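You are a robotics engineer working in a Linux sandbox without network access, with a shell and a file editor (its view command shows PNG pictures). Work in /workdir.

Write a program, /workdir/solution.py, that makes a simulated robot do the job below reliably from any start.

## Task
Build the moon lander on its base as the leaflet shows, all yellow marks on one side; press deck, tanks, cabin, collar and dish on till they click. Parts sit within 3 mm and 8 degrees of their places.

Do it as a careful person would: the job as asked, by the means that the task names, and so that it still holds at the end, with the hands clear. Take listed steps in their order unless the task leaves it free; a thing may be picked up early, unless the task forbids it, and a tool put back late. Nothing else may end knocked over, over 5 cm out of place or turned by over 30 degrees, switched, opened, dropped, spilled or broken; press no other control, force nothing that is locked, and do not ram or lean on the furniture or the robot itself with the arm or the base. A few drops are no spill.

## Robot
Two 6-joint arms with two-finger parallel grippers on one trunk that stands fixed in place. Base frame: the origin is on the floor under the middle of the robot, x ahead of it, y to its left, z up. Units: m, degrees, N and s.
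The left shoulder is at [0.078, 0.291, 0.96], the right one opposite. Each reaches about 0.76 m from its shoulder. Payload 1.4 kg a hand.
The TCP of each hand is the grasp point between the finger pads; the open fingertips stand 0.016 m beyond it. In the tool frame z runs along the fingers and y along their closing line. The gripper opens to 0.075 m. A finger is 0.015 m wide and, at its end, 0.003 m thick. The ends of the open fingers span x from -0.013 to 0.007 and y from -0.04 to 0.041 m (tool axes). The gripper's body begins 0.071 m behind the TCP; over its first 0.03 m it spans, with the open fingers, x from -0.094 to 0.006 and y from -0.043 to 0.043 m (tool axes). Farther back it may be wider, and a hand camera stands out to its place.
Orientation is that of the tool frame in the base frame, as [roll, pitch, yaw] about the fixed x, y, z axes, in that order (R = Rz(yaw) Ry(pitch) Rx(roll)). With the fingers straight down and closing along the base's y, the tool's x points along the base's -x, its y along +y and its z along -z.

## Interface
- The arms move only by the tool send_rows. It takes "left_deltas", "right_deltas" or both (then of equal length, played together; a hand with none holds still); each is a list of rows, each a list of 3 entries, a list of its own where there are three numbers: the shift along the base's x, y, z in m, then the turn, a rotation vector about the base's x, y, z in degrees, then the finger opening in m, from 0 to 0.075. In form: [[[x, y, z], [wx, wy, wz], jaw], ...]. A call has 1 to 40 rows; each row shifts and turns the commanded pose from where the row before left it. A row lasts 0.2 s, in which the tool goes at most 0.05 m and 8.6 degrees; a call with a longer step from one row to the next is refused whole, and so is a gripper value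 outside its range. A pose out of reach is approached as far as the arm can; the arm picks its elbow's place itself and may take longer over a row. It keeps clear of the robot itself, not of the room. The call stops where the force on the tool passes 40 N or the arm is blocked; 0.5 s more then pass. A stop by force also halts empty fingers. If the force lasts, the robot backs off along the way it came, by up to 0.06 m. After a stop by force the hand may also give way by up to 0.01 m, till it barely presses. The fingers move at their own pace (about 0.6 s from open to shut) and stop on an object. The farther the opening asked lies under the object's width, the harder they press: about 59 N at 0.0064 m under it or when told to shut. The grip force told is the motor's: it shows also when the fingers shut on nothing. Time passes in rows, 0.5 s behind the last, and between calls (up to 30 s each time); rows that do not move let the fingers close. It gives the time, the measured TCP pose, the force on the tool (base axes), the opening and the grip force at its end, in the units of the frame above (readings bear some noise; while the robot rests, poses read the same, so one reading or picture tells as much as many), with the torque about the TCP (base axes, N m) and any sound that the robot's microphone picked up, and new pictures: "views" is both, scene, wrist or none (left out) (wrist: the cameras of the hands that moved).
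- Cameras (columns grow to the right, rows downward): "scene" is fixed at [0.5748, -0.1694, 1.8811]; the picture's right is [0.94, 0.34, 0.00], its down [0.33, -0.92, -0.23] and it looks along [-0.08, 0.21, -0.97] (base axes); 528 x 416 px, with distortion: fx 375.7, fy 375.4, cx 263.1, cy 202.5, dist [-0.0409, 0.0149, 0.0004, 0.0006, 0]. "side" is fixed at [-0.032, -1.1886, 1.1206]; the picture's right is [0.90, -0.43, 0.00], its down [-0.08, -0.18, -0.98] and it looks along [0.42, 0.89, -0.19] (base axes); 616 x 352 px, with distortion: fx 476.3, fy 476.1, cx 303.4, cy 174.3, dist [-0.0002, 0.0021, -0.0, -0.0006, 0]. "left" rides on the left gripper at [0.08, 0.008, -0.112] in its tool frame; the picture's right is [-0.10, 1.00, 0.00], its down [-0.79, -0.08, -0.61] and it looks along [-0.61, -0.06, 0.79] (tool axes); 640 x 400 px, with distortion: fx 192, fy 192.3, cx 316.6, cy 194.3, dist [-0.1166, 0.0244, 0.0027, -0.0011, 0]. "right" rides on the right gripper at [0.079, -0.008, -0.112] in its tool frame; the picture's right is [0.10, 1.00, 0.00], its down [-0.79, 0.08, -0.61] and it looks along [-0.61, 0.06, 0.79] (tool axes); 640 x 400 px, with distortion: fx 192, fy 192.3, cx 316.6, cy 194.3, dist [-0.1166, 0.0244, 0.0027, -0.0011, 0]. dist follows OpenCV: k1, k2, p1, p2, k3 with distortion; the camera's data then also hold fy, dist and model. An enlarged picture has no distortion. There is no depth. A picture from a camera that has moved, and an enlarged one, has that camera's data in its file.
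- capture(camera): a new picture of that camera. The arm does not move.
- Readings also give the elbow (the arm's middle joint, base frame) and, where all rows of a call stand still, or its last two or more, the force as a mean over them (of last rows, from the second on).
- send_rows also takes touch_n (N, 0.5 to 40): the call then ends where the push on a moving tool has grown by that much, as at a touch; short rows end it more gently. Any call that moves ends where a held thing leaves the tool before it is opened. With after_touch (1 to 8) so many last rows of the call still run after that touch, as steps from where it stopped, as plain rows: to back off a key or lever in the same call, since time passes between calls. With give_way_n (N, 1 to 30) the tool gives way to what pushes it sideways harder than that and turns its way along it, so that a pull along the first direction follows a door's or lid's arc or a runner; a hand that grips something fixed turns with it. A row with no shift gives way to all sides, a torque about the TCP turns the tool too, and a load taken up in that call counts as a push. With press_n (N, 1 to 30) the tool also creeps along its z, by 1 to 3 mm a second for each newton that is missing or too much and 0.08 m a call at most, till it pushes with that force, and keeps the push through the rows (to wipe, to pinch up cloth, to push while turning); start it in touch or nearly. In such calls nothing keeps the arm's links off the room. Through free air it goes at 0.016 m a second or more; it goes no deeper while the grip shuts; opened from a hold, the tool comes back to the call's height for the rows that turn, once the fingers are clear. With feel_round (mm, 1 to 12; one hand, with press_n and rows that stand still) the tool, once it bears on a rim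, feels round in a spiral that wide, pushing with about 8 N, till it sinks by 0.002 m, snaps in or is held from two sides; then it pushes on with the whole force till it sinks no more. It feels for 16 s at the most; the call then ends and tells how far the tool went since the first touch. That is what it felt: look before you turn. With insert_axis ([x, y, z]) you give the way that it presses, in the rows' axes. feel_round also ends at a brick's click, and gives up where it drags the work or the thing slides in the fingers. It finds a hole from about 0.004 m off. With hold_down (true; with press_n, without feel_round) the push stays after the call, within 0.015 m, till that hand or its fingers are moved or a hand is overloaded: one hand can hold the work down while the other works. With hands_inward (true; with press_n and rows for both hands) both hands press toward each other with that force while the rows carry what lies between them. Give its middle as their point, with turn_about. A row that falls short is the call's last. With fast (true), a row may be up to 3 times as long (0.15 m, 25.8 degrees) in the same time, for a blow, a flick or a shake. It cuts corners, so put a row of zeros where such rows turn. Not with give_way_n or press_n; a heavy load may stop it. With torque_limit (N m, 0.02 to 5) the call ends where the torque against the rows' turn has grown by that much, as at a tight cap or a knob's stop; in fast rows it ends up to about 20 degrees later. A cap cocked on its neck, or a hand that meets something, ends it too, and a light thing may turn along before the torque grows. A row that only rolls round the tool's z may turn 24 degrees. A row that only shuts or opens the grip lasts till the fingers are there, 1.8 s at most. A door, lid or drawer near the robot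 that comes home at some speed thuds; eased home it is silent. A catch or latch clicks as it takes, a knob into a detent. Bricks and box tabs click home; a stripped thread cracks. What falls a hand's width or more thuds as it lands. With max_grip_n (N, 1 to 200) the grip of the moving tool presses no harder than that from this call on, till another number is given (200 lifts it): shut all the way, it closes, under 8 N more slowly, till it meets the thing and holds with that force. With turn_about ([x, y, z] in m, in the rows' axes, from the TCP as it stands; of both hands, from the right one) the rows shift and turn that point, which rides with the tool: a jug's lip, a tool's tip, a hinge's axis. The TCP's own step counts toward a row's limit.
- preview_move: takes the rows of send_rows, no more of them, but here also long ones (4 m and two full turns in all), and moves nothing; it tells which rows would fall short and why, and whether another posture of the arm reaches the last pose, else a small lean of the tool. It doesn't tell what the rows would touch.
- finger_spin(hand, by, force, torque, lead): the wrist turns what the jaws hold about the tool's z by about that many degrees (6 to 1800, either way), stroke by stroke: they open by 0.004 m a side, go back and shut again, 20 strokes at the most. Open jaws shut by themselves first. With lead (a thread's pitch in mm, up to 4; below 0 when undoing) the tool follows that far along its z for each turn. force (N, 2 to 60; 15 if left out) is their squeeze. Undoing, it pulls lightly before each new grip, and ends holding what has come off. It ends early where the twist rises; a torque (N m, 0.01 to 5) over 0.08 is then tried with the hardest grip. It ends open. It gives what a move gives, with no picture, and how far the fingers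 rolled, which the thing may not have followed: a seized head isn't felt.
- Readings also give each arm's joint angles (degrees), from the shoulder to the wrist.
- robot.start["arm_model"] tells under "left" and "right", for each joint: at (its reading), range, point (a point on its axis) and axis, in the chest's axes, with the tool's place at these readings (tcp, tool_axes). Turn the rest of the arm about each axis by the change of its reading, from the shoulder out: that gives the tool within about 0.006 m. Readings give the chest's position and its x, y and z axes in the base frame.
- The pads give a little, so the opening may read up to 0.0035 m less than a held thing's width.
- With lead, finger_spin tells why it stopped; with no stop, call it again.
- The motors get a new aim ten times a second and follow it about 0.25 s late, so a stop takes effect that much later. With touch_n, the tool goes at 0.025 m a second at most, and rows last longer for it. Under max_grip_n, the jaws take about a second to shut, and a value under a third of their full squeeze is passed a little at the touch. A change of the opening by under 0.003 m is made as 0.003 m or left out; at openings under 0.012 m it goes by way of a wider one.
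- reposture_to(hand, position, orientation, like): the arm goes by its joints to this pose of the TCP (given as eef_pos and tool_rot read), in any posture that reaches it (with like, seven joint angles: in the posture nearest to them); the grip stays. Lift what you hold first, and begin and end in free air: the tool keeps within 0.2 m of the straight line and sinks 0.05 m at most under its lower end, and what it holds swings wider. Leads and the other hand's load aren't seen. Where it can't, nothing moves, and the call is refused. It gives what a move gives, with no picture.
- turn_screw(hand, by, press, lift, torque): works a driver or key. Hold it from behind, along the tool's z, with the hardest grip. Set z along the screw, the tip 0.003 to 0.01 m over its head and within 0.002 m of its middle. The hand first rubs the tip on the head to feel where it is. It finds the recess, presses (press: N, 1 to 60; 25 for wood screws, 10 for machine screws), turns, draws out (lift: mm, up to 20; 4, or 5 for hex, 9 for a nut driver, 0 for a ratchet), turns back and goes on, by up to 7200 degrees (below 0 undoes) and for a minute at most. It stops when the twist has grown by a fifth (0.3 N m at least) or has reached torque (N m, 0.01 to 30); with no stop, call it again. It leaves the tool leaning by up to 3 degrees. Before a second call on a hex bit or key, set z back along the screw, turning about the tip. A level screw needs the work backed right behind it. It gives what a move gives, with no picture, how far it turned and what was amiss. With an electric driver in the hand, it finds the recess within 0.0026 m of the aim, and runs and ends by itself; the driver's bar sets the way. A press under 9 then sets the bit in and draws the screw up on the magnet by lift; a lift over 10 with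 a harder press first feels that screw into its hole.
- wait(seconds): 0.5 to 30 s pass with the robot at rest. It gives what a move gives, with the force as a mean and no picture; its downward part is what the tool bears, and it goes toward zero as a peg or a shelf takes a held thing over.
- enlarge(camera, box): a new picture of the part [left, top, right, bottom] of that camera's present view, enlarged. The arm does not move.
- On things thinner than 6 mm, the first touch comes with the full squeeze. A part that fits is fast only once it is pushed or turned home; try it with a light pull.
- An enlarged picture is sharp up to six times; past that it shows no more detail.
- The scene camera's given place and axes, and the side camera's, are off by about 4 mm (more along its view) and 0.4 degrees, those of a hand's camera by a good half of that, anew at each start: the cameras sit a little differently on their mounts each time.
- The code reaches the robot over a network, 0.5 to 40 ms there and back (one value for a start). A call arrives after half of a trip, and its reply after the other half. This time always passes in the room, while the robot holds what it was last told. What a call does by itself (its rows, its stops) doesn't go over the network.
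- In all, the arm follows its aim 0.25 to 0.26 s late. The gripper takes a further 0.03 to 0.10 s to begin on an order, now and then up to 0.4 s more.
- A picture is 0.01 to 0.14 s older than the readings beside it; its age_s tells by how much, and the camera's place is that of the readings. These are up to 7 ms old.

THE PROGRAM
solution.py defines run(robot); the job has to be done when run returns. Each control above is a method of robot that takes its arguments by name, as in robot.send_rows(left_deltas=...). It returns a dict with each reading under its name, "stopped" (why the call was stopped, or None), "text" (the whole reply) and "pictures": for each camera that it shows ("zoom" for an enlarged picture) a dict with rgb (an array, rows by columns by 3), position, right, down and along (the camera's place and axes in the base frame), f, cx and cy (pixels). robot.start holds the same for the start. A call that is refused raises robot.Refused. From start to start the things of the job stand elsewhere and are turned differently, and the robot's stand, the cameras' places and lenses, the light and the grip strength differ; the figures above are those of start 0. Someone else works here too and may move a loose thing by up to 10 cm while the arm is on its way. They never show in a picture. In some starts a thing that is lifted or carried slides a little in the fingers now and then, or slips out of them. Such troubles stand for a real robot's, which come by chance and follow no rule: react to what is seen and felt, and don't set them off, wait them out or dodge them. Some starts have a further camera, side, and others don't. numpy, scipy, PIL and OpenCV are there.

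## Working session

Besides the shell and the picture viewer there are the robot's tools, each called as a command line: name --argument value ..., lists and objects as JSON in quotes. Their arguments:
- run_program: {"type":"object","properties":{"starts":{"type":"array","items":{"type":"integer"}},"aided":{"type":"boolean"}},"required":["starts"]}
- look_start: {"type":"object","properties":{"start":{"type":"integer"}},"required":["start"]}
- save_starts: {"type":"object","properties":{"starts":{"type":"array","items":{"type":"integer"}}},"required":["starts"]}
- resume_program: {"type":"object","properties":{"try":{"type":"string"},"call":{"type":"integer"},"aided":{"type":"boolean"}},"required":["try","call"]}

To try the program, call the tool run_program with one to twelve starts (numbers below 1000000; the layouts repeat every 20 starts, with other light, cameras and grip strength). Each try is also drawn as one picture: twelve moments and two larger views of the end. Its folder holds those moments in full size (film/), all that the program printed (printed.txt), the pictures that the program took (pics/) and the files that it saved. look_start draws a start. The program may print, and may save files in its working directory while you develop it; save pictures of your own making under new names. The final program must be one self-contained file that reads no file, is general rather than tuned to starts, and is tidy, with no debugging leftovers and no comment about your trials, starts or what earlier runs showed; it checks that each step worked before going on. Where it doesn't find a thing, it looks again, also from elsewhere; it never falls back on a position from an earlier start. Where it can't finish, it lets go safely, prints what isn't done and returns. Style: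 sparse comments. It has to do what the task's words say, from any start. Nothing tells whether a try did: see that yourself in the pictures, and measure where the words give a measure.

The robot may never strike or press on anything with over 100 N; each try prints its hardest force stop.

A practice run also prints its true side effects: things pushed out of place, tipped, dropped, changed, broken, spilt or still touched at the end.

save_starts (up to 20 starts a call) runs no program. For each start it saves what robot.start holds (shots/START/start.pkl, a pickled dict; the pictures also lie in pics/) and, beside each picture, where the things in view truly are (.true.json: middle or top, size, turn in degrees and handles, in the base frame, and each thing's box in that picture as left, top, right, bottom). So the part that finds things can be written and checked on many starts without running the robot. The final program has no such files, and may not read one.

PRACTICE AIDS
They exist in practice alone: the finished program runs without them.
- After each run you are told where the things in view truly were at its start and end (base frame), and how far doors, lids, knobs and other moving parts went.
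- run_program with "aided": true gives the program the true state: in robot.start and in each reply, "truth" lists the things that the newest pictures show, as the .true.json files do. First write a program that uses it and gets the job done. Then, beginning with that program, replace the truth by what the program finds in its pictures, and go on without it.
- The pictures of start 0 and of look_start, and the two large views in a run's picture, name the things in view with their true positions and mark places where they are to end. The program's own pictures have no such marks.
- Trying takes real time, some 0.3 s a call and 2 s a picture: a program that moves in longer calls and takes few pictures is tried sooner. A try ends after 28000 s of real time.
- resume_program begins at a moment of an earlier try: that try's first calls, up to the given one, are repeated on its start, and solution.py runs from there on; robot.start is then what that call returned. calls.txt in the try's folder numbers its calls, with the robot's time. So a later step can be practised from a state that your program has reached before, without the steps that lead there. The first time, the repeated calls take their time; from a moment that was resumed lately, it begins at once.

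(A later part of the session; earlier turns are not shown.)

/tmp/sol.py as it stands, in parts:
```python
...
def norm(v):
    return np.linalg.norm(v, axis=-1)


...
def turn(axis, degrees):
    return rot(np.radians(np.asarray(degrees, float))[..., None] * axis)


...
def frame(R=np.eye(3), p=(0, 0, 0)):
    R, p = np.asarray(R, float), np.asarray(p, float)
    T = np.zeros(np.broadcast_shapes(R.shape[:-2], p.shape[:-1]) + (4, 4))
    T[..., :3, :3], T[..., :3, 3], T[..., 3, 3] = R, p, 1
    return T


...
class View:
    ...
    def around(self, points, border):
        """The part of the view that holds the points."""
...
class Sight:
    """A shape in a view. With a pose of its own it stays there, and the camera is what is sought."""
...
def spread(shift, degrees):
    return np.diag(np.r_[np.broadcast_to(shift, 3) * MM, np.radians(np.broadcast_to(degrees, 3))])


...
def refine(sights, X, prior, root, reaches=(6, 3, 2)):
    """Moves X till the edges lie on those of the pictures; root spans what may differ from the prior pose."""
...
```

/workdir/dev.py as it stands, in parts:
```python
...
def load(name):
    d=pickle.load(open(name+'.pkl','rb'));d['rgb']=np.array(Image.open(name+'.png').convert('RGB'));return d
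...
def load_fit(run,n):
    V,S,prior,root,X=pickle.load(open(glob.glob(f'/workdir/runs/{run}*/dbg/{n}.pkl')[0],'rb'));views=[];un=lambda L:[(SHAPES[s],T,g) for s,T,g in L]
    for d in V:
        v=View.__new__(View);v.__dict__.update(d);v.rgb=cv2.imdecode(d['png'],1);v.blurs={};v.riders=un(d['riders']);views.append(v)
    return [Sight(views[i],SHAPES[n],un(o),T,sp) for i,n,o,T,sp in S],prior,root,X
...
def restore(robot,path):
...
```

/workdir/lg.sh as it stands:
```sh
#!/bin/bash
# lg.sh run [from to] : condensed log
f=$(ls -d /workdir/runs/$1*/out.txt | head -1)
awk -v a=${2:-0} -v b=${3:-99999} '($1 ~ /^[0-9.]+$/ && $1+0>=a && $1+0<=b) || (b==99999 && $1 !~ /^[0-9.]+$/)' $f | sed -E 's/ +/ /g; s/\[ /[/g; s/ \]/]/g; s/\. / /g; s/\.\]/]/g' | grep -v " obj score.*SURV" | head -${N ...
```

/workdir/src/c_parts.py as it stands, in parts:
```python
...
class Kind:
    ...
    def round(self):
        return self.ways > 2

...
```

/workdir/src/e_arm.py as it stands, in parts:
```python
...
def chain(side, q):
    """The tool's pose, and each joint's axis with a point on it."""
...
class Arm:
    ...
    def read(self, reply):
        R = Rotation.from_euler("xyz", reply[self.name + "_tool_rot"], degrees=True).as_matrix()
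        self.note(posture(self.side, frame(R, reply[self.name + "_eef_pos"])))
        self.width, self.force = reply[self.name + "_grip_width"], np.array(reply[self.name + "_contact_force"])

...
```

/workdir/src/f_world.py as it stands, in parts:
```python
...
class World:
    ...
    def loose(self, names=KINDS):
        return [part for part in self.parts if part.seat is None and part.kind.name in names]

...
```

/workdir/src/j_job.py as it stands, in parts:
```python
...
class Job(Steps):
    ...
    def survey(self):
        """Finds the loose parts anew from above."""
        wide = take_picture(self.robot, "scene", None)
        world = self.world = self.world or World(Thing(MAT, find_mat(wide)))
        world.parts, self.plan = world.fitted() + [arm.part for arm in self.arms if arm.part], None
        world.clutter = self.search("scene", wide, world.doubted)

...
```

```bash
cd /workdir; N=400 ./lg.sh 018_start78 1275 1300 | grep -v "cam score\|route" | cut -c1-135 | head -48
```

```text
1277.0 follow left step [-1.47 1.84 -2.7 0.64 -2.72 1.43] miss [0.29 0.2 -0.16 0.9 1.85 -0.1]
1277.0 play 0.05 0.0
1277.0 fit#459 wing+wing obj score 0.89 n 563 strain 0.2 [0.4 0.5 0.1] [0.1 0.1 0]
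1277.0 STUDY [-3.74 -0.9 15.71] [-0.6 0.5 1.6] F [0.2 1.4 0.7] grip [36.3 -26.9 0.8]
1277.0 miss [-1.33 4.45] height 4.5 turned 1.8
1278.8 follow left step [0.17 0.98 -2.03 0 0 0] miss [0.22 -0.17 -0.09 0.19 0.99 -0.11]
1278.8 play -0.08 0.03
1278.8 fit#462 wing+wing obj score 0.89 n 567 strain 0.0 [0.1 0.2 0.1] [0.1 0 -0.1]
1278.8 STUDY [-0.56 0.22 20.32] [0.1 -0.5 2.1] F [-1.8 -0.1 -0.8] grip [36.5 -27 0.7]
1278.8 miss [-0.62 1.72] height 9.1 turned 2.1
1280.7 follow left step [-0.43 -0.99 2.23 -1.2 -2.45 -0.51] miss [0.22 0.32 -0.4 0.01 1.72 -0.5]
1280.7 play -0.01 0.03
1280.7 fit#465 wing+wing obj score 0.88 n 536 strain 0.6 [-0.6 -0.9 -0] [0.1 0 -0.1]
1280.7 STUDY [-1.5 -1.63 18.13] [-0 0.3 1.4] F [0.4 -1.1 -0.5] grip [35.6 -26.3 0.8]
1280.7 miss [-2.29 2.46] height 6.9 turned 1.4
1282.5 follow left step [0 1.09 -1.85 0 0 0] miss [0.13 0.12 -0.25 0.18 1.14 -0.3]
1282.5 fit#468 wing+wing obj score 0.88 n 557 strain 0.0 [0 0.1 0] [-0 -0 -0.1]
1282.5 STUDY [-1.69 0.52 17.89] [0.4 -0.1 2.3] F [-0.2 -1.4 -0.3] grip [35.7 -26.2 0.8]
1282.5 miss [-0.11 2.61] height 6.7 turned 2.3
1284.4 follow left step [0.15 0.54 -0.96 0 0 0] miss [0.08 -0.02 -0.22 0.07 1.22 -0.25]
1284.4 play -0.01 0.04
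1284.4 fit#471 wing+wing obj score 0.88 n 561 strain 0.0 [-0.1 -0 -0] [-0.1 -0 -0]
1284.4 STUDY [-1.72 -0.13 19.34] [0.7 -0.6 3.2] F [-0.2 0.3 0.4] grip [35.7 -26.1 0.8]
1284.4 miss [-0.88 2.79] height 8.1 turned 3.3
1286.2 follow left step [-0.61 -2.19 3.65 -0.26 -3.7 0.33] miss [0.21 0.35 -0.74 -0.33 2.14 -0.04]
1286.2 play -0.04 0.05
1286.2 fit#474 wing+wing obj score 0.87 n 557 strain 0.1 [0.3 0.3 -0.2] [-0.1 -0 0.1]
1286.2 STUDY [-3.3 -0.08 21.42] [0.4 -0.7 2] F [0.6 -0.9 -1.4] grip [36 -26.5 0.9]
1286.2 miss [-0.99 4.55] height 10.2 turned 2.1
1288.1 follow left step [0.3 1.47 -1.98 0 0 0] miss [0 -0 -0.01 0.31 1.04 -0.11]
1288.1 play -0.06 0.07
1288.1 fit#477 wing+wing obj score 0.89 n 565 strain 0.0 [0.2 0.2 0.1] [0.1 -0 -0.1]
1288.1 STUDY [-3 0.82 16.8] [0.5 -0.9 2.6] F [0.2 -0.4 -0.5] grip [36.3 -26.6 0.8]
1288.1 miss [0.29 3.8] height 5.6 turned 2.8
1289.9 follow left step [0.24 0.58 -1.19 0 0 0] miss [0.09 -0.23 0.27 0.15 1.21 -0.13]
1289.9 fit#480 wing+wing obj score 0.89 n 567 strain 0.0 [0 -0.1 0] [0 0 -0.1]
1289.9 STUDY [-2.6 -0.35 18.24] [0.8 -1.3 3.4] F [-1.3 1.6 0.6] grip [36.2 -26.6 0.8]
1289.9 miss [-1 3.57] height 7.0 turned 3.7
1291.8 follow left step [-0.61 -2.33 3.72 -0.29 -3.95 -0.45] miss [0.04 0.19 -0.22 -0.35 1.84 -0.45]
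1291.8 play 0.07 0.05
1291.8 fit#483 wing+wing obj score 0.89 n 564 strain 0.0 [-0.1 -0 0] [-0 0 0.2]
1291.8 STUDY [-5.14 0.62 19.55] [0 0.2 1.9] F [-0.7 0.3 0.6] grip [36.1 -26.6 0.8]
1291.8 miss [-0.12 6.21] height 8.3 turned 1.9
1293.6 follow left step [0.45 1.37 -2.1 0 0 0] miss [0.04 0.02 -0.11 0.22 1.16 -0.09]
1293.6 play 0.0 0.05
1293.6 fit#486 wing+wing obj score 0.88 n 544 strain 0.4 [-0.6 -0.6 -0.1] [-0 -0.1 -0.2]
1293.6 STUDY [-0.8 -0.26 17.64] [0.6 -0.5 2.3] F [0.5 0.6 0.3] grip [35.6 -25.8 0.8]
1293.6 miss [-0.88 1.7] height 6.4 turned 2.4
```

```bash
cd /workdir; cat > m2.py <<'E'
import sys,numpy as np
from dev import chain
np.set_printoptions(precision=1,suppress=True,linewidth=200)
M=np.loadtxt(f'/workdir/runs/{sys.argv[1]}/moves.txt');side=int(sys.argv[2]);a,b,st=map(float,sys.argv[3:6])
M=M[(M[:,1]==side)&(M[:,0]>=a)&(M[:,0]<=b)&(M[:,3]>0)]
for m in M[::int(st)]:
    before,way,aim,motor,q=m[4:].reshape(5,6);T,ax,pt=chain(side,q)
    com=T[:3,3]-0.1*T[:3,2]-0.03*T[:3,0];tq=np.cross(com-pt,[0,0,-1.]);g=(tq*ax).sum(1)*100
    print(m[0],'q',np.round(q[3:]),'way',way[3:],'step',(motor-before)[3:],'lag',(aim-q)[3:],'miss',(q-motor)[3:],'grav',g[3:])
E
python m2.py 018_start78 -1 1100 1300 2
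```

```text
1115.2 q [-71. 105.  86.] way [-1.  1.  1.] step [-79.9  46.2  79. ] lag [-1.1 -0.4  0.9] miss [ 0.9  1.4 -0. ] grav [14.1 -0.  -1.4]
1125.5 q [-72. 106.  86.] way [0. 0. 0.] step [0. 0. 0.] lag [ 0.4 -0.7  0.3] miss [ 0.4  0.8 -0.2] grav [14.1 -0.  -1.4]
1129.4 q [-72. 107.  86.] way [0. 0. 0.] step [0. 0. 0.] lag [ 0.8 -0.5  0.3] miss [ 0.1  0.6 -0.2] grav [14.1 -0.1 -1.4]
1133.0 q [-73. 106.  86.] way [0. 0. 0.] step [0. 0. 0.] lag [ 0.7 -0.4  0.2] miss [ 0.2  0.6 -0.1] grav [14.1 -0.  -1.4]
1136.9 q [-72. 107.  86.] way [0. 0. 0.] step [0. 0. 0.] lag [ 0.3 -0.5  0.2] miss [ 0.5  0.6 -0.1] grav [14.1 -0.1 -1.4]
1141.1 q [-72. 108.  86.] way [0. 0. 0.] step [0. 0. 0.] lag [ 1.3 -0.3  0.2] miss [-0.5  0.4 -0.1] grav [14.1 -0.1 -1.4]
1194.1 q [ 78.  56. -53.] way [ 1. -1. -1.] step [  1.3 -34.3 -53.6] lag [ 0.7  0.  -0.5] miss [ 1.8 -0.3 -0.2] grav [ 1.3  2.8 -0.3]
1198.4 q [ 76.  56. -52.] way [-1.  1. -1.] step [-0.9  0.3 -0.4] lag [-1.5  1.2 -0.3] miss [ 0.5 -0.3 -0.4] grav [ 1.5  2.7 -0.3]
1201.5 q [ 76.  56. -52.] way [-1.  0.  0.] step [-1.1  0.   0. ] lag [-1.5  0.6  0.3] miss [ 0.5 -0.1 -0.1] grav [ 1.6  2.7 -0.3]
1204.7 q [ 75.  56. -52.] way [-1.  0.  0.] step [-1.  0.  0.] lag [-0.9  0.5  0.2] miss [-0.1 -0.1 -0.1] grav [ 1.8  2.7 -0.2]
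1207.9 q [ 76.  56. -52.] way [0. 0. 0.] step [0. 0. 0.] lag [0.  0.5 0.2] miss [ 0.7 -0.  -0.1] grav [ 1.5  2.7 -0.3]
1211.0 q [ 75.  56. -52.] way [0. 0. 0.] step [0. 0. 0.] lag [0.1 0.5 0.1] miss [ 0.5 -0.   0. ] grav [ 1.7  2.7 -0.3]
1229.6 q [ 80.  56. -53.] way [ 1. -1. -1.] step [  2.6 -33.  -52.4] lag [-0.   0.1 -0.3] miss [ 2.  -0.3 -0.2] grav [ 1.4  2.7 -0.3]
1234.4 q [ 69.  55. -51.] way [-1.  1.  1.] step [-3.9  1.9  2.2] lag [-1.4  1.7  1.2] miss [ 0.  -0.6 -0.3] grav [ 2.2  2.8 -0.2]
1237.4 q [ 69.  55. -51.] way [0. 0. 0.] step [0. 0. 0.] lag [0.3 0.6 0.2] miss [-0.   0.   0.1] grav [ 2.   2.8 -0.3]
1240.5 q [ 69.  55. -51.] way [0. 0. 0.] step [0. 0. 0.] lag [0.3 0.6 0.2] miss [0.  0.1 0. ] grav [ 2.   2.8 -0.3]
1243.6 q [ 69.  55. -51.] way [0. 0. 0.] step [0. 0. 0.] lag [0.1 0.6 0.3] miss [ 0.2  0.  -0. ] grav [ 2.2  2.8 -0.2]
1246.6 q [ 70.  55. -52.] way [0. 0. 0.] step [0. 0. 0.] lag [-0.6  0.7  0.4] miss [ 0.9 -0.1 -0.1] grav [ 2.1  2.8 -0.2]
1277.0 q [-46. 149.  87.] way [ 1. -1.  1.] step [ 0.6 -2.7  1.4] lag [ 1.  -1.9  1.3] miss [ 0.9  1.9 -0.1] grav [11.9 -0.4 -1.4]
1280.7 q [-47. 149.  86.] way [-1. -1. -1.] step [-1.2 -2.5 -0.5] lag [-1.4 -1.8  0. ] miss [ 0.   1.7 -0.5] grav [12.  -0.3 -1.4]
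1284.4 q [-47. 151.  86.] way [0. 0. 0.] step [0. 0. 0.] lag [ 0.2 -0.6  0.6] miss [ 0.1  1.2 -0.3] grav [11.8 -0.2 -1.4]
1288.1 q [-47. 151.  87.] way [0. 0. 0.] step [0. 0. 0.] lag [-0.  -0.4  0.5] miss [ 0.3  1.  -0.1] grav [11.8 -0.3 -1.4]
1291.8 q [-47. 149.  86.] way [-1. -1. -1.] step [-0.3 -3.9 -0.5] lag [-1.  -1.9 -0. ] miss [-0.4  1.8 -0.4] grav [11.9 -0.3 -1.4]
1295.5 q [-47. 152.  86.] way [0. 0. 0.] step [0. 0. 0.] lag [ 0.3 -0.6  0.5] miss [ 0.   1.3 -0.2] grav [11.8 -0.2 -1.4]
1299.1 q [-47. 151.  86.] way [0. 0. 0.] step [0. 0. 0.] lag [ 0.1 -0.4  0.5] miss [ 0.2  1.1 -0.1] grav [11.8 -0.3 -1.4]
```

```bash
cd /workdir; cat > m3.py <<'E'
import sys,glob,numpy as np
from dev import chain
np.set_printoptions(precision=1,suppress=True,linewidth=200)
for run in sys.argv[2:]:
  M=np.loadtxt(f'/workdir/runs/{run}/moves.txt');side=int(sys.argv[1])
  M=M[(M[:,1]==side)&(M[:,3]>0)];print(run)
  for m in M:
    before,way,aim,motor,q=m[4:].reshape(5,6)
    if (abs(motor-before)[3:5]<10).any(): continue
    T,ax,pt=chain(side,q);c=aim-q-way*np.array([.42,1.4,1,.9,.6,.5])
    com=T[:3,3]-0.1*T[:3,2]-0.03*T[:3,0];tq=np.cross(com-pt,[0,0,-1.]);g=(tq*ax).sum(1)*100
    print(f'{m[0]:6.0f}','q',np.round(q[3:]),'centre',c,'tool',T[:3,:3].T@(c[3:]@ax[3:]),'grav',g[3:])
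E
python m3.py -1 018_start78
```

```text
018_start78
    72 q [ 25.  52. -33.] centre [-0.3 -0.2  0.1 -0.4 -0.6 -0.4] tool [ 0.3 -0.6  0.6] grav [8.5 2.4 0. ]
   122 q [-14.  65. -21.] centre [-0.  -0.5 -0.5  0.1 -0.2 -0.4] tool [ 0.2 -0.   0.3] grav [10.   1.4  0.1]
   157 q [  3. 105.   8.] centre [-0.2  0.1 -0.6  0.4 -0.1 -0.2] tool [0.  0.4 0.3] grav [ 9.  -1.1  0.1]
   168 q [ 42. 119.  22.] centre [-0.1  0.6 -2.2 -0.2  0.4  0. ] tool [-0.3 -0.3 -0.1] grav [ 7.5 -2.1  0.2]
   300 q [-29. 124.   9.] centre [-0.2 -0.5  0.  -0.4 -0.  -0.2] tool [ 0.1 -0.3  0. ] grav [10.9 -1.6  0.2]
   346 q [-23.  61. -16.] centre [-0.2 -0.1 -0.  -0.4 -0.4 -0.4] tool [ 0.3 -0.5  0.6] grav [11.3  1.3  0.1]
   450 q [ 22.  80. -15.] centre [-0.2 -0.5  0.3  0.4  0.1 -0.4] tool [-0.   0.4  0.4] grav [9.3 0.5 0.1]
   590 q [48. 45. 64.] centre [-0.1  0.7  0.2 -0.1 -1.6 -0.5] tool [0.8 1.4 0.6] grav [ 5.1  4.8 -1. ]
   630 q [ 63.  47. -62.] centre [ 0.2 -0.3  0.7 -0.3  0.5  0.1] tool [-0.4  0.3  0.2] grav [4.1 3.4 0. ]
   667 q [ 10.  57. -45.] centre [ 0.4  0.2 -0.2  0.2  0.5 -0.1] tool [-0.2  0.5 -0.1] grav [5.8 2.4 0. ]
   682 q [ 28.  78. -18.] centre [-0.1  1.3 -1.9  1.5  0.5  0.2] tool [-0.   1.5 -0.5] grav [8.2 0.7 0.1]
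   742 q [-26.  64. -14.] centre [ 0.1  0.3  0.4  0.8  0.2 -0.4] tool [0.  0.7 0. ] grav [11.6  1.1  0.1]
   780 q [ 23. 107.   8.] centre [-0.1  2.2 -3.8  2.8  0.3  0.8] tool [-0.6  2.6  0.1] grav [ 8.9 -1.2  0.1]
   798 q [ -7.  55. -39.] centre [ 0.5  0.  -0.8  0.3  0.8  0.1] tool [-0.5  0.7 -0.3] grav [ 6.6  2.5 -0. ]
   837 q [ 10. 135.  27.] centre [-0.1  0.6 -1.2  1.8  0.1  1.4] tool [-0.7  1.1 -0.2] grav [ 7.5 -3.1  0.2]
   941 q [ 13.  62. -23.] centre [ 0.4  0.5 -1.2  1.2  0.7 -0.3] tool [-0.2  1.2 -0.2] grav [9.9 1.6 0.1]
  1033 q [-23.  58. -18.] centre [ 0.8 -0.1 -0.7  0.8  0.9 -0.3] tool [-0.7  0.9 -0.1] grav [11.   1.5  0. ]
  1090 q [ 8. 56.  6.] centre [ 0.7 -0.  -0.1  0.8  0.5  0.1] tool [-0.6  0.6 -0.5] grav [11.1  1.6 -0.5]
  1115 q [-71. 105.  86.] centre [ 0.   0.1 -0.6 -0.2 -1.   0.4] tool [ 0.2  1.  -0.5] grav [14.1 -0.  -1.4]
  1269 q [-48. 150.  85.] centre [-0.  -0.3 -0.6 -0.5 -0.9  1.1] tool [ 0.3  0.9 -1.5] grav [11.9 -0.4 -1.4]
  1686 q [ 27.  44. -39.] centre [ 0.8  0.3 -0.3 -0.1  0.9  0.2] tool [-0.8  0.5 -0.1] grav [ 7.5  3.1 -0. ]
  1777 q [ 37.  68. -32.] centre [ 0.9  0.1  0.2 -0.5  1.   0.5] tool [-1.1  0.1 -0.4] grav [6.2 1.5 0. ]
```

```bash
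cd /workdir; sed -n '1,4p;30,31p' runs/018_start78/calls.txt | cut -c1-420; python m3.py 1 018_start78 018_start46 | cut -c1-110 | awk 'NR%2==1'
```

```text
1 0.8 s reposture_to
2 3.1 s send_rows
3 3.8 s reposture_to
4 6.1 s send_rows
30 53.2 s capture
31 53.3 s enlarge
018_start78
   103 q [50. 99. 34.] centre [ 0.1  0.1 -0.7 -0.2  0.   0.3] tool [-0.1 -0.1  0.3] grav [ 2.1 -0.2 -0. ]
   231 q [  13.   71. -101.] centre [ 0.1  0.2 -0.3 -0.1  0.   0. ] tool [ 0.1  0.  -0. ] grav [10.8  0.6  1.1
   325 q [ 37.  52. -41.] centre [ 0.4  0.9 -0.3 -0.  -0.6 -0.2] tool [-0.4 -0.4 -0.2] grav [7.1 2.7 0. ]
   367 q [34. 83. -8.] centre [ 0.7  0.7 -1.2  0.7 -0.2 -0. ] tool [-0.3  0.7  0.1] grav [ 7.9  0.5 -0. ]
   496 q [ 38.  74. -34.] centre [-0.1  0.1 -0.3  0.2 -0.2 -0.2] tool [-0.3  0.1 -0.2] grav [ 4.2  1.  -0. ]
   623 q [ 37.  72. -23.] centre [-0.   0.3 -0.8  0.6 -0.2 -0. ] tool [-0.4  0.5  0.1] grav [7.5 1.2 0. ]
   736 q [ 47. 103.  25.] centre [ 0.3  0.5 -1.6  0.7 -0.1  0.2] tool [0.2 0.6 0. ] grav [ 5.  -0.8 -0. ]
   922 q [ -5. 112.  24.] centre [-0.2  0.  -0.6  0.5  0.2  0.1] tool [ 0.3  0.4 -0.1] grav [ 8.  -1.5 -0. ]
  1027 q [45. 86. -5.] centre [ 0.3 -0.6 -0.1 -0.2 -0.1  0.2] tool [-0.1 -0.2  0.2] grav [ 6.9  0.3 -0. ]
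  1084 q [-14.  55. -85.] centre [ 0.3 -0.  -0.3  0.1  0.2 -0.2] tool [-0.   0.2 -0.1] grav [12.8  0.9  1.3]
  1188 q [ -34.  112. -105.] centre [ 0.2 -0.7 -0.7  0.   0.5 -0.2] tool [-0.2  0.5 -0.2] grav [12.2 -1.4  1.2
  1681 q [40. 86. -5.] centre [ 0.2 -0.2 -0.1  0.5  0.1  0.1] tool [0.1 0.5 0.2] grav [7.9 0.3 0. ]
018_start46
   149 q [ 48.  75. -71.] centre [ 0.5  0.2 -0.2 -0.3 -0.2 -0.2] tool [ 0.2 -0.3 -0.3] grav [1.2 0.5 0. ]
   210 q [  2. 110.  19.] centre [ 0.1 -0.5 -1.  -0.4  0.2  0.1] tool [ 0.1 -0.4  0.3] grav [ 9.2 -1.3 -0. ]
   261 q [ 30.  77. -24.] centre [-0.3 -0.2 -0.5  0.2 -0.3 -0.2] tool [-0.3  0.  -0.1] grav [5.6 0.8 0. ]
   341 q [ -5.  70. -14.] centre [-0.4  0.2 -0.6  0.4 -0.3  0.1] tool [-0.4  0.3  0.2] grav [ 9.6  1.3 -0.1]
   593 q [-24.  64. -40.] centre [-0.1 -0.5  0.5 -1.3 -0.1  0.1] tool [ 0.7 -1.  -0.5] grav [13.5  0.3  0.8]
   656 q [ 24.  74. -20.] centre [-0.4  0.6 -1.5  0.5 -0.1  0.1] tool [-0.3  0.4  0.2] grav [7.8 1.1 0. ]
   738 q [ 18.  75. -13.] centre [-0.4 -0.3 -0.5 -0.2 -0.3 -0.4] tool [-0.2 -0.3 -0.4] grav [9.3 0.9 0. ]
   797 q [64. 48. 90.] centre [ 0.5 -0.3  0.3 -0.7 -0.2  0.2] tool [-0.5  0.2 -0.3] grav [ 0.1  5.4 -0. ]
  1030 q [ 71.  51. -78.] centre [-0.   0.1 -0.6  0.2 -0.5 -0.1] tool [-0.2 -0.4  0. ] grav [1.9 3.1 0. ]
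  1138 q [49. 94.  6.] centre [-0.5 -0.7  0.9 -0.8 -0.1 -0.1] tool [-0.2 -0.7 -0. ] grav [ 5.7 -0.2  0. ]
  1192 q [55. 95.  8.] centre [-0.3 -0.7  0.8 -1.  -0.1 -0.1] tool [-0.3 -1.  -0.1] grav [ 5.7 -0.3  0. ]
```

```bash
cd /workdir; cat > c5.py <<'E'
import sys,glob,re
for f in sorted(sum((glob.glob(f'/workdir/runs/{r}*/out.txt') for r in sys.argv[1:]),[])):
    out=[]
    for l in open(f):
        l=re.sub(r' +',' ',l.strip()).replace('[ ','[').replace(' ]',']')
        if ' == ' in l: mv=l
        if 'STUDY' in l: st=l
        m=re.match(r'([\d.]+) CHECK (leg|wing|rover) ([\d.]+) (\d+) \[(.*) (.*)\]',l)
        if m and st and float(m[6])>(2.5 if m[2]!='wing' else 5): print(f.split('/')[-2],m[1],m[2],m[5],m[6],'| before',re.findall(r'\[(.*?)\]',st)[1],'|',re.findall(r'grip (.*) call',mv)[0])
        if m: st=None
E
python c5.py 017 018; grep "CHECK leg" runs/018_start76/out.txt runs/017_start56/out.txt | cut -c1-100
```

```text
017_start45 1234.5 wing 4.4 6.1 | before 0.3 -0.1 0.9 | [37. 23. 1.] [-0.2 -1. -0.] [0. 0. -1.]
017_start51 434.1 leg 1.4 3.3 | before 1.3 0.4 0.4 | [-5. -0. 21.] [0.4 0. -0.9] [-0. 1. 0.]
017_start56 587.2 leg 2.1 6.4 | before 1.6 0.4 0.7 | [-0. 13. 24.] [0. -0.8 -0.6] [1. 0. 0.]
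017_start56 1154.1 wing 4.5 6. | before 1.6 -0.1 0.8 | [42. 23. 1.] [-0.6 -0.8 -0.] [0. 0. -1.]
017_start58 1315.9 wing 3.8 5.7 | before 1. -0.6 0.5 | [37. 24. 1.] [-0.2 -1. -0.] [-0. 0. -1.]
017_start58 1419.4 wing 3.4 5.5 | before 0.6 1.3 0.3 | [39. -22. 1.] [-0.1 1. -0.] [0. 0. -1.]
018_start43 1075.0 wing 1.2 5.3 | before -0. 0.1 -0.5 | [37. -22. 1.] [-0.2 1. -0.] [-0. 0. 1.]
018_start43 1162.5 wing 1.2 5.4 | before -0.7 0.2 0.2 | [36. 23. 1.] [-0.2 -1. -0.] [-0. 0. -1.]
018_start46 1108.4 wing 1.2 5.4 | before 1.3 0.2 -0.1 | [-7. 0. 21.] [0.6 -0. -0.8] [0. 1. -0.]
018_start76 468.6 leg 1.8 4.5 | before 1.6 0.6 0.9 | [-0. 13. 23.] [0. -0.8 -0.6] [1. 0. 0.]
018_start76 1143.2 wing 1.1 5.6 | before -0.4 0.2 0.6 | [41. 23. 1.] [-0.6 -0.8 -0.] [0. 0. -1.]
018_start76 1248.4 wing 1.1 5.4 | before -0.7 1.6 -0. | [37. -24. 1.] [-0.2 1. 0.] [0. -0. 1.]
018_start76 1399.0 wing 1. 5.1 | before -0.2 1. 2.6 | [-8. 0. 25.] [0.8 -0. -0.7] [0. 1. -0.]
018_start78 1151.4 wing 1.3 5.6 | before 1.3 -0.3 2.5 | [37. 22. 1.] [-0.2 -1. -0.] [0. 0. -1.]
runs/018_start76/out.txt: 296.4   CHECK leg 0.73 601 [0.5 0.4]
runs/018_start76/out.txt: 371.5   CHECK leg 0.68 618 [0.8 1.5]
runs/018_start76/out.txt: 468.6   CHECK leg 0.69 397 [1.8 4.5]
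runs/018_start76/out.txt: 640.2   CHECK leg 0.69 406 [0.9 1.6]
runs/018_start76/out.txt:1399.0   CHECK leg 0.7 64 [1.4 1.4]
runs/018_start76/out.txt:1399.0   CHECK leg 0.71 296 [0.5 1.1]
runs/018_start76/out.txt:1399.0   CHECK leg 0.7 302 [0.6 0.6]
runs/018_start76/out.txt:1399.0   CHECK leg 0.76 68 [1.1 1.7]
runs/017_start56/out.txt: 407.8   CHECK leg 0.71 551 [0.5 1.4]
runs/017_start56/out.txt: 484.1   CHECK leg 0.68 597 [0.8 1.2]
runs/017_start56/out.txt: 587.2   CHECK leg 0.64 403 [2.1 6.4]
runs/017_start56/out.txt: 692.8   CHECK leg 0.74 333 [1.4 1.5]
```

```bash
cd /workdir; cat > c6.py <<'E'
import sys,glob,re,numpy as np
first=[];last=[];rot=[]
for f in sorted(sum((glob.glob(f'/workdir/runs/{r}*/out.txt') for r in sys.argv[1:]),[])):
    S=[];mv=''
    for l in open(f):
        l=re.sub(r' +',' ',l.strip()).replace('[ ','[').replace(' ]',']')
        if ' == ' in l: mv=l;S=[];F=[]
        if ' obj score' in l and mv: F.append(l)
        if ' settle ' in l: S.append([np.array(g.split(),float) for g in re.findall(r'\[(.*?)\]',l)])
        if 'closed on' in l and ' pick ' in mv and S:
            first.append(np.hypot(*S[0][0][:2]));last.append(np.linalg.norm(S[-1][0]));rot.append(np.linalg.norm(S[0][1]))
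            if first[-1]>5.5 or last[-1]>4: print(f.split('/')[-2],' '.join(mv.split()[:5]),S[0][0],S[0][1],'n',len(S),S[-1][0],l.split('closed on')[1],re.findall(r'score (.*?) n',F[-1]),re.findall(r'\[(.*?)\]',F[-1]))
print(len(first),np.percentile(first,[50,80,90,95,99]),np.percentile(last,[50,80,90,95,99]),np.percentile(rot,[50,80,90,95,99]))
E
python c6.py 016 017 018
```

```text
016_start21 1023.2 == wing pick right [13.5  5.1 -0.9] [ 0.3 -2.   0.4] n 4 [-1.7 -0.3 -0.9]  17.2 of 17.8 ['0.80'] ['1.7 2.7 -0.8', '0.1 -0.1 0.3']
016_start22 746.7 == white tank pick [ 4.  -3.2  1.2] [ 0.3 -1.3  0.6] n 4 [-7.8  0.2 -3. ]  24.7 of 26.1 ['0.60'] ['-0.6 -0.9 -0.3', '0.4 -0. 0.8']
016_start27 335.2 == leg pick right [-5.9  3.  -5.2] [4.4 3.5 0.3] n 4 [-2.1  1.7 -0.8]  14.7 of 15.7 ['0.66'] ['-0. -0.3 0.4', '3.9 2.5 0.2']
016_start29 1271.6 == dish pick right [ 2.9 -1.3 -2.1] [ 0.  -0.3 -0.3] n 4 [ 2.8 -1.4  3.1]  37.0 of 38.0 ['0.75'] ['0.4 1.4 -0.3', '0. 0.1 -0.6']
016_start32 388.5 == leg pick left [-2.2  0.7 -9.2] [ 2.7 -1.  -0.1] n 4 [-0.7  0.9 -6.1]  15.0 of 15.7 ['0.57'] ['0.3 0.7 3.7', '1.9 -1.8 0.1']
016_start39 556.2 == white tank pick [-2.9  2.5  1.6] [-0.2 -0.5  0. ] n 4 [-3.8 -2.  -4.1]  24.8 of 26.1 ['0.50'] ['-2.2 1.5 -0.2', '-0.3 -0.6 0.3']
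017_start45 1088.5 == cabin pick right [1.8 5.3 1.3] [ 0.9 -0.6  0. ] n 2 [-0.4  0.  -1.8]  53.0 of 54.2 ['0.78'] ['-1.4 1.5 0.2', '0.1 0. 0.1']
017_start45 1305.6 == wing pick right [ -5.5   0.6 -16. ] [0.1 0.7 0.2] n 4 [-10.1  -0.7 -14.2]  0.0 of 17.8 ['0.77'] ['-0.3 1.4 -0.5', '0.2 0. 0.1']
017_start53 765.8 == white tank pick [ 1.3 -2.5 -2.5] [-0.7 -0.  -0.2] n 4 [-4.3  0.2 -2.8]  24.4 of 26.1 ['0.49'] ['0.1 -0.4 -0.5', '-0.4 0.6 -2.3']
017_start55 962.4 == cabin pick left [ 4.  -1.8  1.6] [-0.5 -1.1  0.2] n 4 [-6.5 -0.5 -0.6]  53.1 of 54.2 ['0.74'] ['-0. 0.8 0.3', '0. -0. 0.1']
017_start55 1222.0 == dish pick right [ 3.5  0.3 -0.9] [ 0.1 -0.8 -0.1] n 4 [-4.  -0.  -1.7]  37.0 of 38.0 ['0.67'] ['0.1 -0.2 -0.1', '0. -0.1 -0.']
018_start43 158.1 == deck pick left [-0.9  0.9 -7.3] [0.4 0.3 0.1] n 4 [ 3.5 -0.9  4.9]  43.2 of 43.6 ['0.66'] ['-0.1 -0.1 0.2', '0. -0. -0.']
018_start43 229.3 == leg pick right [-6.8  0.5 -0.1] [ 5.9 -6.6  0.7] n 2 [-1.2 -0.2 -1.1]  0.0 of 4.1 ['0.42'] ['-3.2 0.6 -1.9', '6.2 -7.5 0.6']
018_start44 185.5 == deck pick left [ -5.5  -0.8 -10.6] [0.1 0.8 0.1] n 4 [-4.2  0.5 -4.2]  42.9 of 43.6 ['0.68'] ['0.2 -0.1 -0.3', '0.1 -0. -0.1']
018_start44 683.8 == orange tank pick [ 3.7 -4.3 -1.3] [-0.5 -1.  -0.9] n 4 [ 2.5 -3.1  0.7]  24.7 of 26.1 ['0.71'] ['-0.7 -1.8 -0.3', '-0.1 -0.2 -0.6']
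018_start46 704.0 == orange tank pick [-3.7  0.2 -4.6] [-0.1  0.5  0.7] n 4 [ 4.7 -1.2  2.6]  24.6 of 26.1 ['0.74'] ['-0.3 -0.9 0.4', '-0.2 -0. 0.6']
018_start54 344.9 == leg pick right [-1.4 -0.1 -3.2] [0.  0.6 0.2] n 4 [-3.9  0.6 -1. ]  14.7 of 15.7 ['0.66'] ['-0.4 0.1 -0.1', '-0.3 0.3 0.1']
018_start54 466.5 == leg pick right [-7.1 -0.6 -9.3] [0.3 1.8 0.3] n 4 [-6.2 -0.4 -8.6]  0.0 of 4.1 ['0.58'] ['-0.2 -0.4 -1.', '0.3 0.6 0.2']
018_start65 636.2 == orange tank pick [ 5.  -2.9 -1.3] [ 0.1 -0.2  1. ] n 4 [-0.2  0.   0.4]  24.7 of 26.1 ['0.70'] ['0.6 -1.9 -1.1', '0.3 0.5 1.2']
018_start76 902.0 == cabin pick left [ 2.1  3.  -0.3] [ 0.4 -0.9  0.8] n 4 [4.2 0.4 5.9]  55.1 of 54.2 ['0.69'] ['0.5 1.6 0.', '0.2 -0.6 0.4']
018_start78 707.6 == white tank pick [-0.4  6.5  2.3] [ 0.7 -0.2  0.5] n 3 [-0.8  0.6 -0.2]  24.6 of 26.1 ['0.79'] ['-1.9 1.8 -0.2', '-0.1 0.2 0.2']
366 [2.15521091 3.42052628 4.14427101 4.76338509 6.54961174] [1.51327099 1.93132079 2.67919823 3.72808294 6.79403699] [0.75165746 1.3453624  1.60156098 1.97609631 3.98974459]
```

```bash
cd /workdir; cat dd.py; grep "found wing" runs/018_start65/out.txt | cut -c1-150 | sed -n 3,4p; python - <<'E'
import cv2
im=cv2.imread('/workdir/runs/018_start65/dbg/survey1289.jpg')
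cv2.imwrite('/workdir/v/b.png',cv2.resize(im[230:680,640:1300],None,fx=1.3,fy=1.3))
E
```

```text
from dev import *
def load_survey(path):
    whole=restore(None,f'/workdir/runs/{path}');whole.riders=[];return whole
def world_for(path):
    d=glob.glob(f'/workdir/runs/{path}')[0].rsplit('/',1)[0]
    f=sorted(glob.glob(d+'/state*.pkl'),key=lambda s:int(s.split('state')[-1][:-4]))[0]
    return restore(None,f).world
if __name__=='__main__':
    whole=load_survey(sys.argv[1]);w=world_for(sys.argv[1]);LOG.f=sys.stdout
    scan=Scan(whole,w,w.fixtures);parts=[]
    for n in SEARCH_ORDER: parts+=scan.find(KINDS[n],len(KINDS[n].seats))
    s2=Scan(whole,w,w.fixtures)
    ev=np.clip(s2.evidence[COLOURS.index('white')]*127+128,0,255).astype(np.uint8)
    im=np.dstack([ev,s2.top*128,s2.plain*255]).astype(np.uint8)
    montage([cv2.resize(overlay(whole,[(p.shape,p.T) for p in parts],gain=1.1),None,fx=.5,fy=.5),im],'v/a.png',1)
1289.1   found wing 1.23 [0.37 0.86 0.  ] [0.6  1.11 0.3  0.32 0.23] [0.31, 1.23]
1298.3   found wing 1.22 [0.37 0.85 0.  ] [0.6  1.1  0.31 0.33 0.23] [0.32, 1.22]
```

View /workdir/v/b.png

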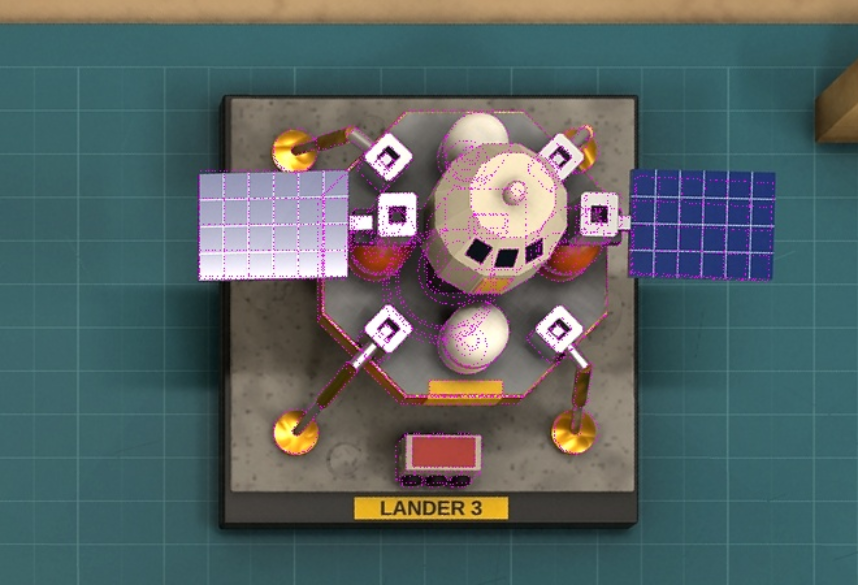

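```bash
cd /workdir; cp -r src src_018; cat ed.py; cat src/a_math.py | sed -n 1,92p | grep -n "^def \|^import\|^from"; grep -n "def " src/b_shape.py
```

```text
def sub(f,a,b,n=1):
    f='/workdir/'+f;s=open(f).read(); assert s.count(a)==1 or n!=1 and s.count(a),(f,s.count(a),a); open(f,'w').write(s.replace(a,b))
def func(f,name,new):
    """replace def/method `name` (up to the next def/class/decorator at the same or lower indent)"""
    import re
    f='/workdir/'+f;s=open(f).read();ms=list(re.finditer(rf'^( *)def {name}\(',s,re.M));assert len(ms)==1,(name,len(ms));m=ms[0];k=len(m[1])
    e=re.compile(rf'\n+(?= {{0,{k}}}[^ \n)])').search(s,m.end());end=e.start() if e else len(s.rstrip('\n'))
    open(f,'w').write(s[:m.start()]+new.strip('\n')+s[end:])
2:import contextlib
3:import copy
4:import functools
5:import itertools
6:import re
7:from dataclasses import dataclass, field, replace
9:import cv2
10:import numpy as np
11:from scipy.optimize import least_squares
12:from scipy.spatial.transform import Rotation
21:def unit(v):
26:def norm(v):
30:def rot(vector):
36:def turn(axis, degrees):
40:def rotvec(R):
44:def frame(R=np.eye(3), p=(0, 0, 0)):
51:def inv(T):
56:def apply(T, points):
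60:def shifted(T, by):
64:def raised(T, by):
68:def nudged(T, twist):
73:def between(A, B):
79:def angle(a, b):
83:def swing(a, b):
91:def heading(T):
5:def ring(r, z, n=24, x=0, y=0, phase=0.0):
10:def rect(a, b, z, x=0, y=0, cut=0):
17:def spun(outline, degrees):
24:    def __init__(self, rings):
35:    def distance(self, points):
38:    def entry(self, eye, rays, grow=0.0):
55:    def __init__(self, step=1.0):
58:    def loft(self, colour, *rings, creases=True):
69:    def lathe(self, colour, *profile, n=24, **where):
72:    def block(self, colour, a, b, z0, z1, x=0, y=0, cut=0, chamfer=0, spin=0):
77:    def rod(self, colour, r, a, b, n=12):
81:    def mark(self, outline, facing=None, colour=None, kind=CREASE, closed=True):
91:    def band(self, colour, r, low, high):
96:    def finish(self):
112:    def sample(self, count):
115:    def hides(self, eye, points, grow):
123:    def cast(self, eye, rays):
136:    def distance(self, points):
```

```bash
cd /workdir; cat > c7.py <<'E'
from dev import *
H=frame(turn(EZ,180))
def margin(S,T):
    f=[refine(S,X,X,spread(.3,.3),(2,)) for X in (T,T@H)]
    return round(f[0].count*(f[0].score-.3)-f[1].count*(f[1].score-.3))
for d in sorted(glob.glob('runs/01[78]_*')):
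    run=d.split('/')[1];whole=restore(None,glob.glob(d+'/dbg/survey[0-9].pkl')[0]);whole.riders=[]
    f=sorted(glob.glob(d+'/dbg/state*.pkl'),key=lambda s:int(s.split('state')[-1][:-4]))[0];w=restore(None,f).world;o=[run]
    for name in('deck','cabin'):
        p=w.loose([name])[0];o+=[name,margin([Sight(whole.around(p.corners,30),p.shape,[(t.shape,t.T,0) for t in w.parts+[w.base,w.rack] if t is not p])],p.T)]
        ns=re.findall(rf'fit#(\d+) {name} obj',open(d+'/out.txt').read())[:3];ms=[]
        for n in ns:
            try: S,_,_,X=load_fit(run,n);ms.append(margin(S,X))
            except IndexError: pass
        o.append(ms)
    print(*o)
E
python c7.py; python -c "
import pickle;d=pickle.load(open('/workdir/shots/0/start.pkl','rb'));print([k for k in d if 'joint' in k],d['left_joint angles'])"
```

```text
017_start40 deck 13 [11, 5, 5] cabin 23 [83, 88, 87]
017_start45 deck 16 [33, 49, 50] cabin 23 [84, 93, 86]
017_start51 deck 11 [15, 9, 14] cabin 26 [51, 44, 42]
017_start53 deck 11 [6, 9, 17] cabin 22 [88, 90, 90]
017_start55 deck 14 [4, 24, 13] cabin 38 [58, 61, 53]
017_start56 deck 13 [22, 17, 12] cabin 16 [37, 40, 34]
017_start58 deck 18 [29, 27, 19] cabin 21 [61, 56, 57]
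018_start43 deck 12 [21, 16, 13] cabin 23 [22, 16, 26]
018_start44 deck 16 [23, 20, 18] cabin -19 [-46, -44, -39]
018_start46 deck 11 [25, 38, 40] cabin 36 [72, 61, 65]
018_start54 deck 8 [26, 25, 41] cabin 38 []
018_start65 deck 15 [27, 46, 43] cabin 32 [79, 83, 86]
018_start76 deck 17 [22, 25, 17] cabin 11 [35, 38, 33]
018_start78 deck 7 [31, 48, 45] cabin 25 [63, 53, 61]
['left_joint angles', 'right_joint angles'] [27.1, 8.5, 0.0, 88.3, 82.6, 90.7, 26.5]
```

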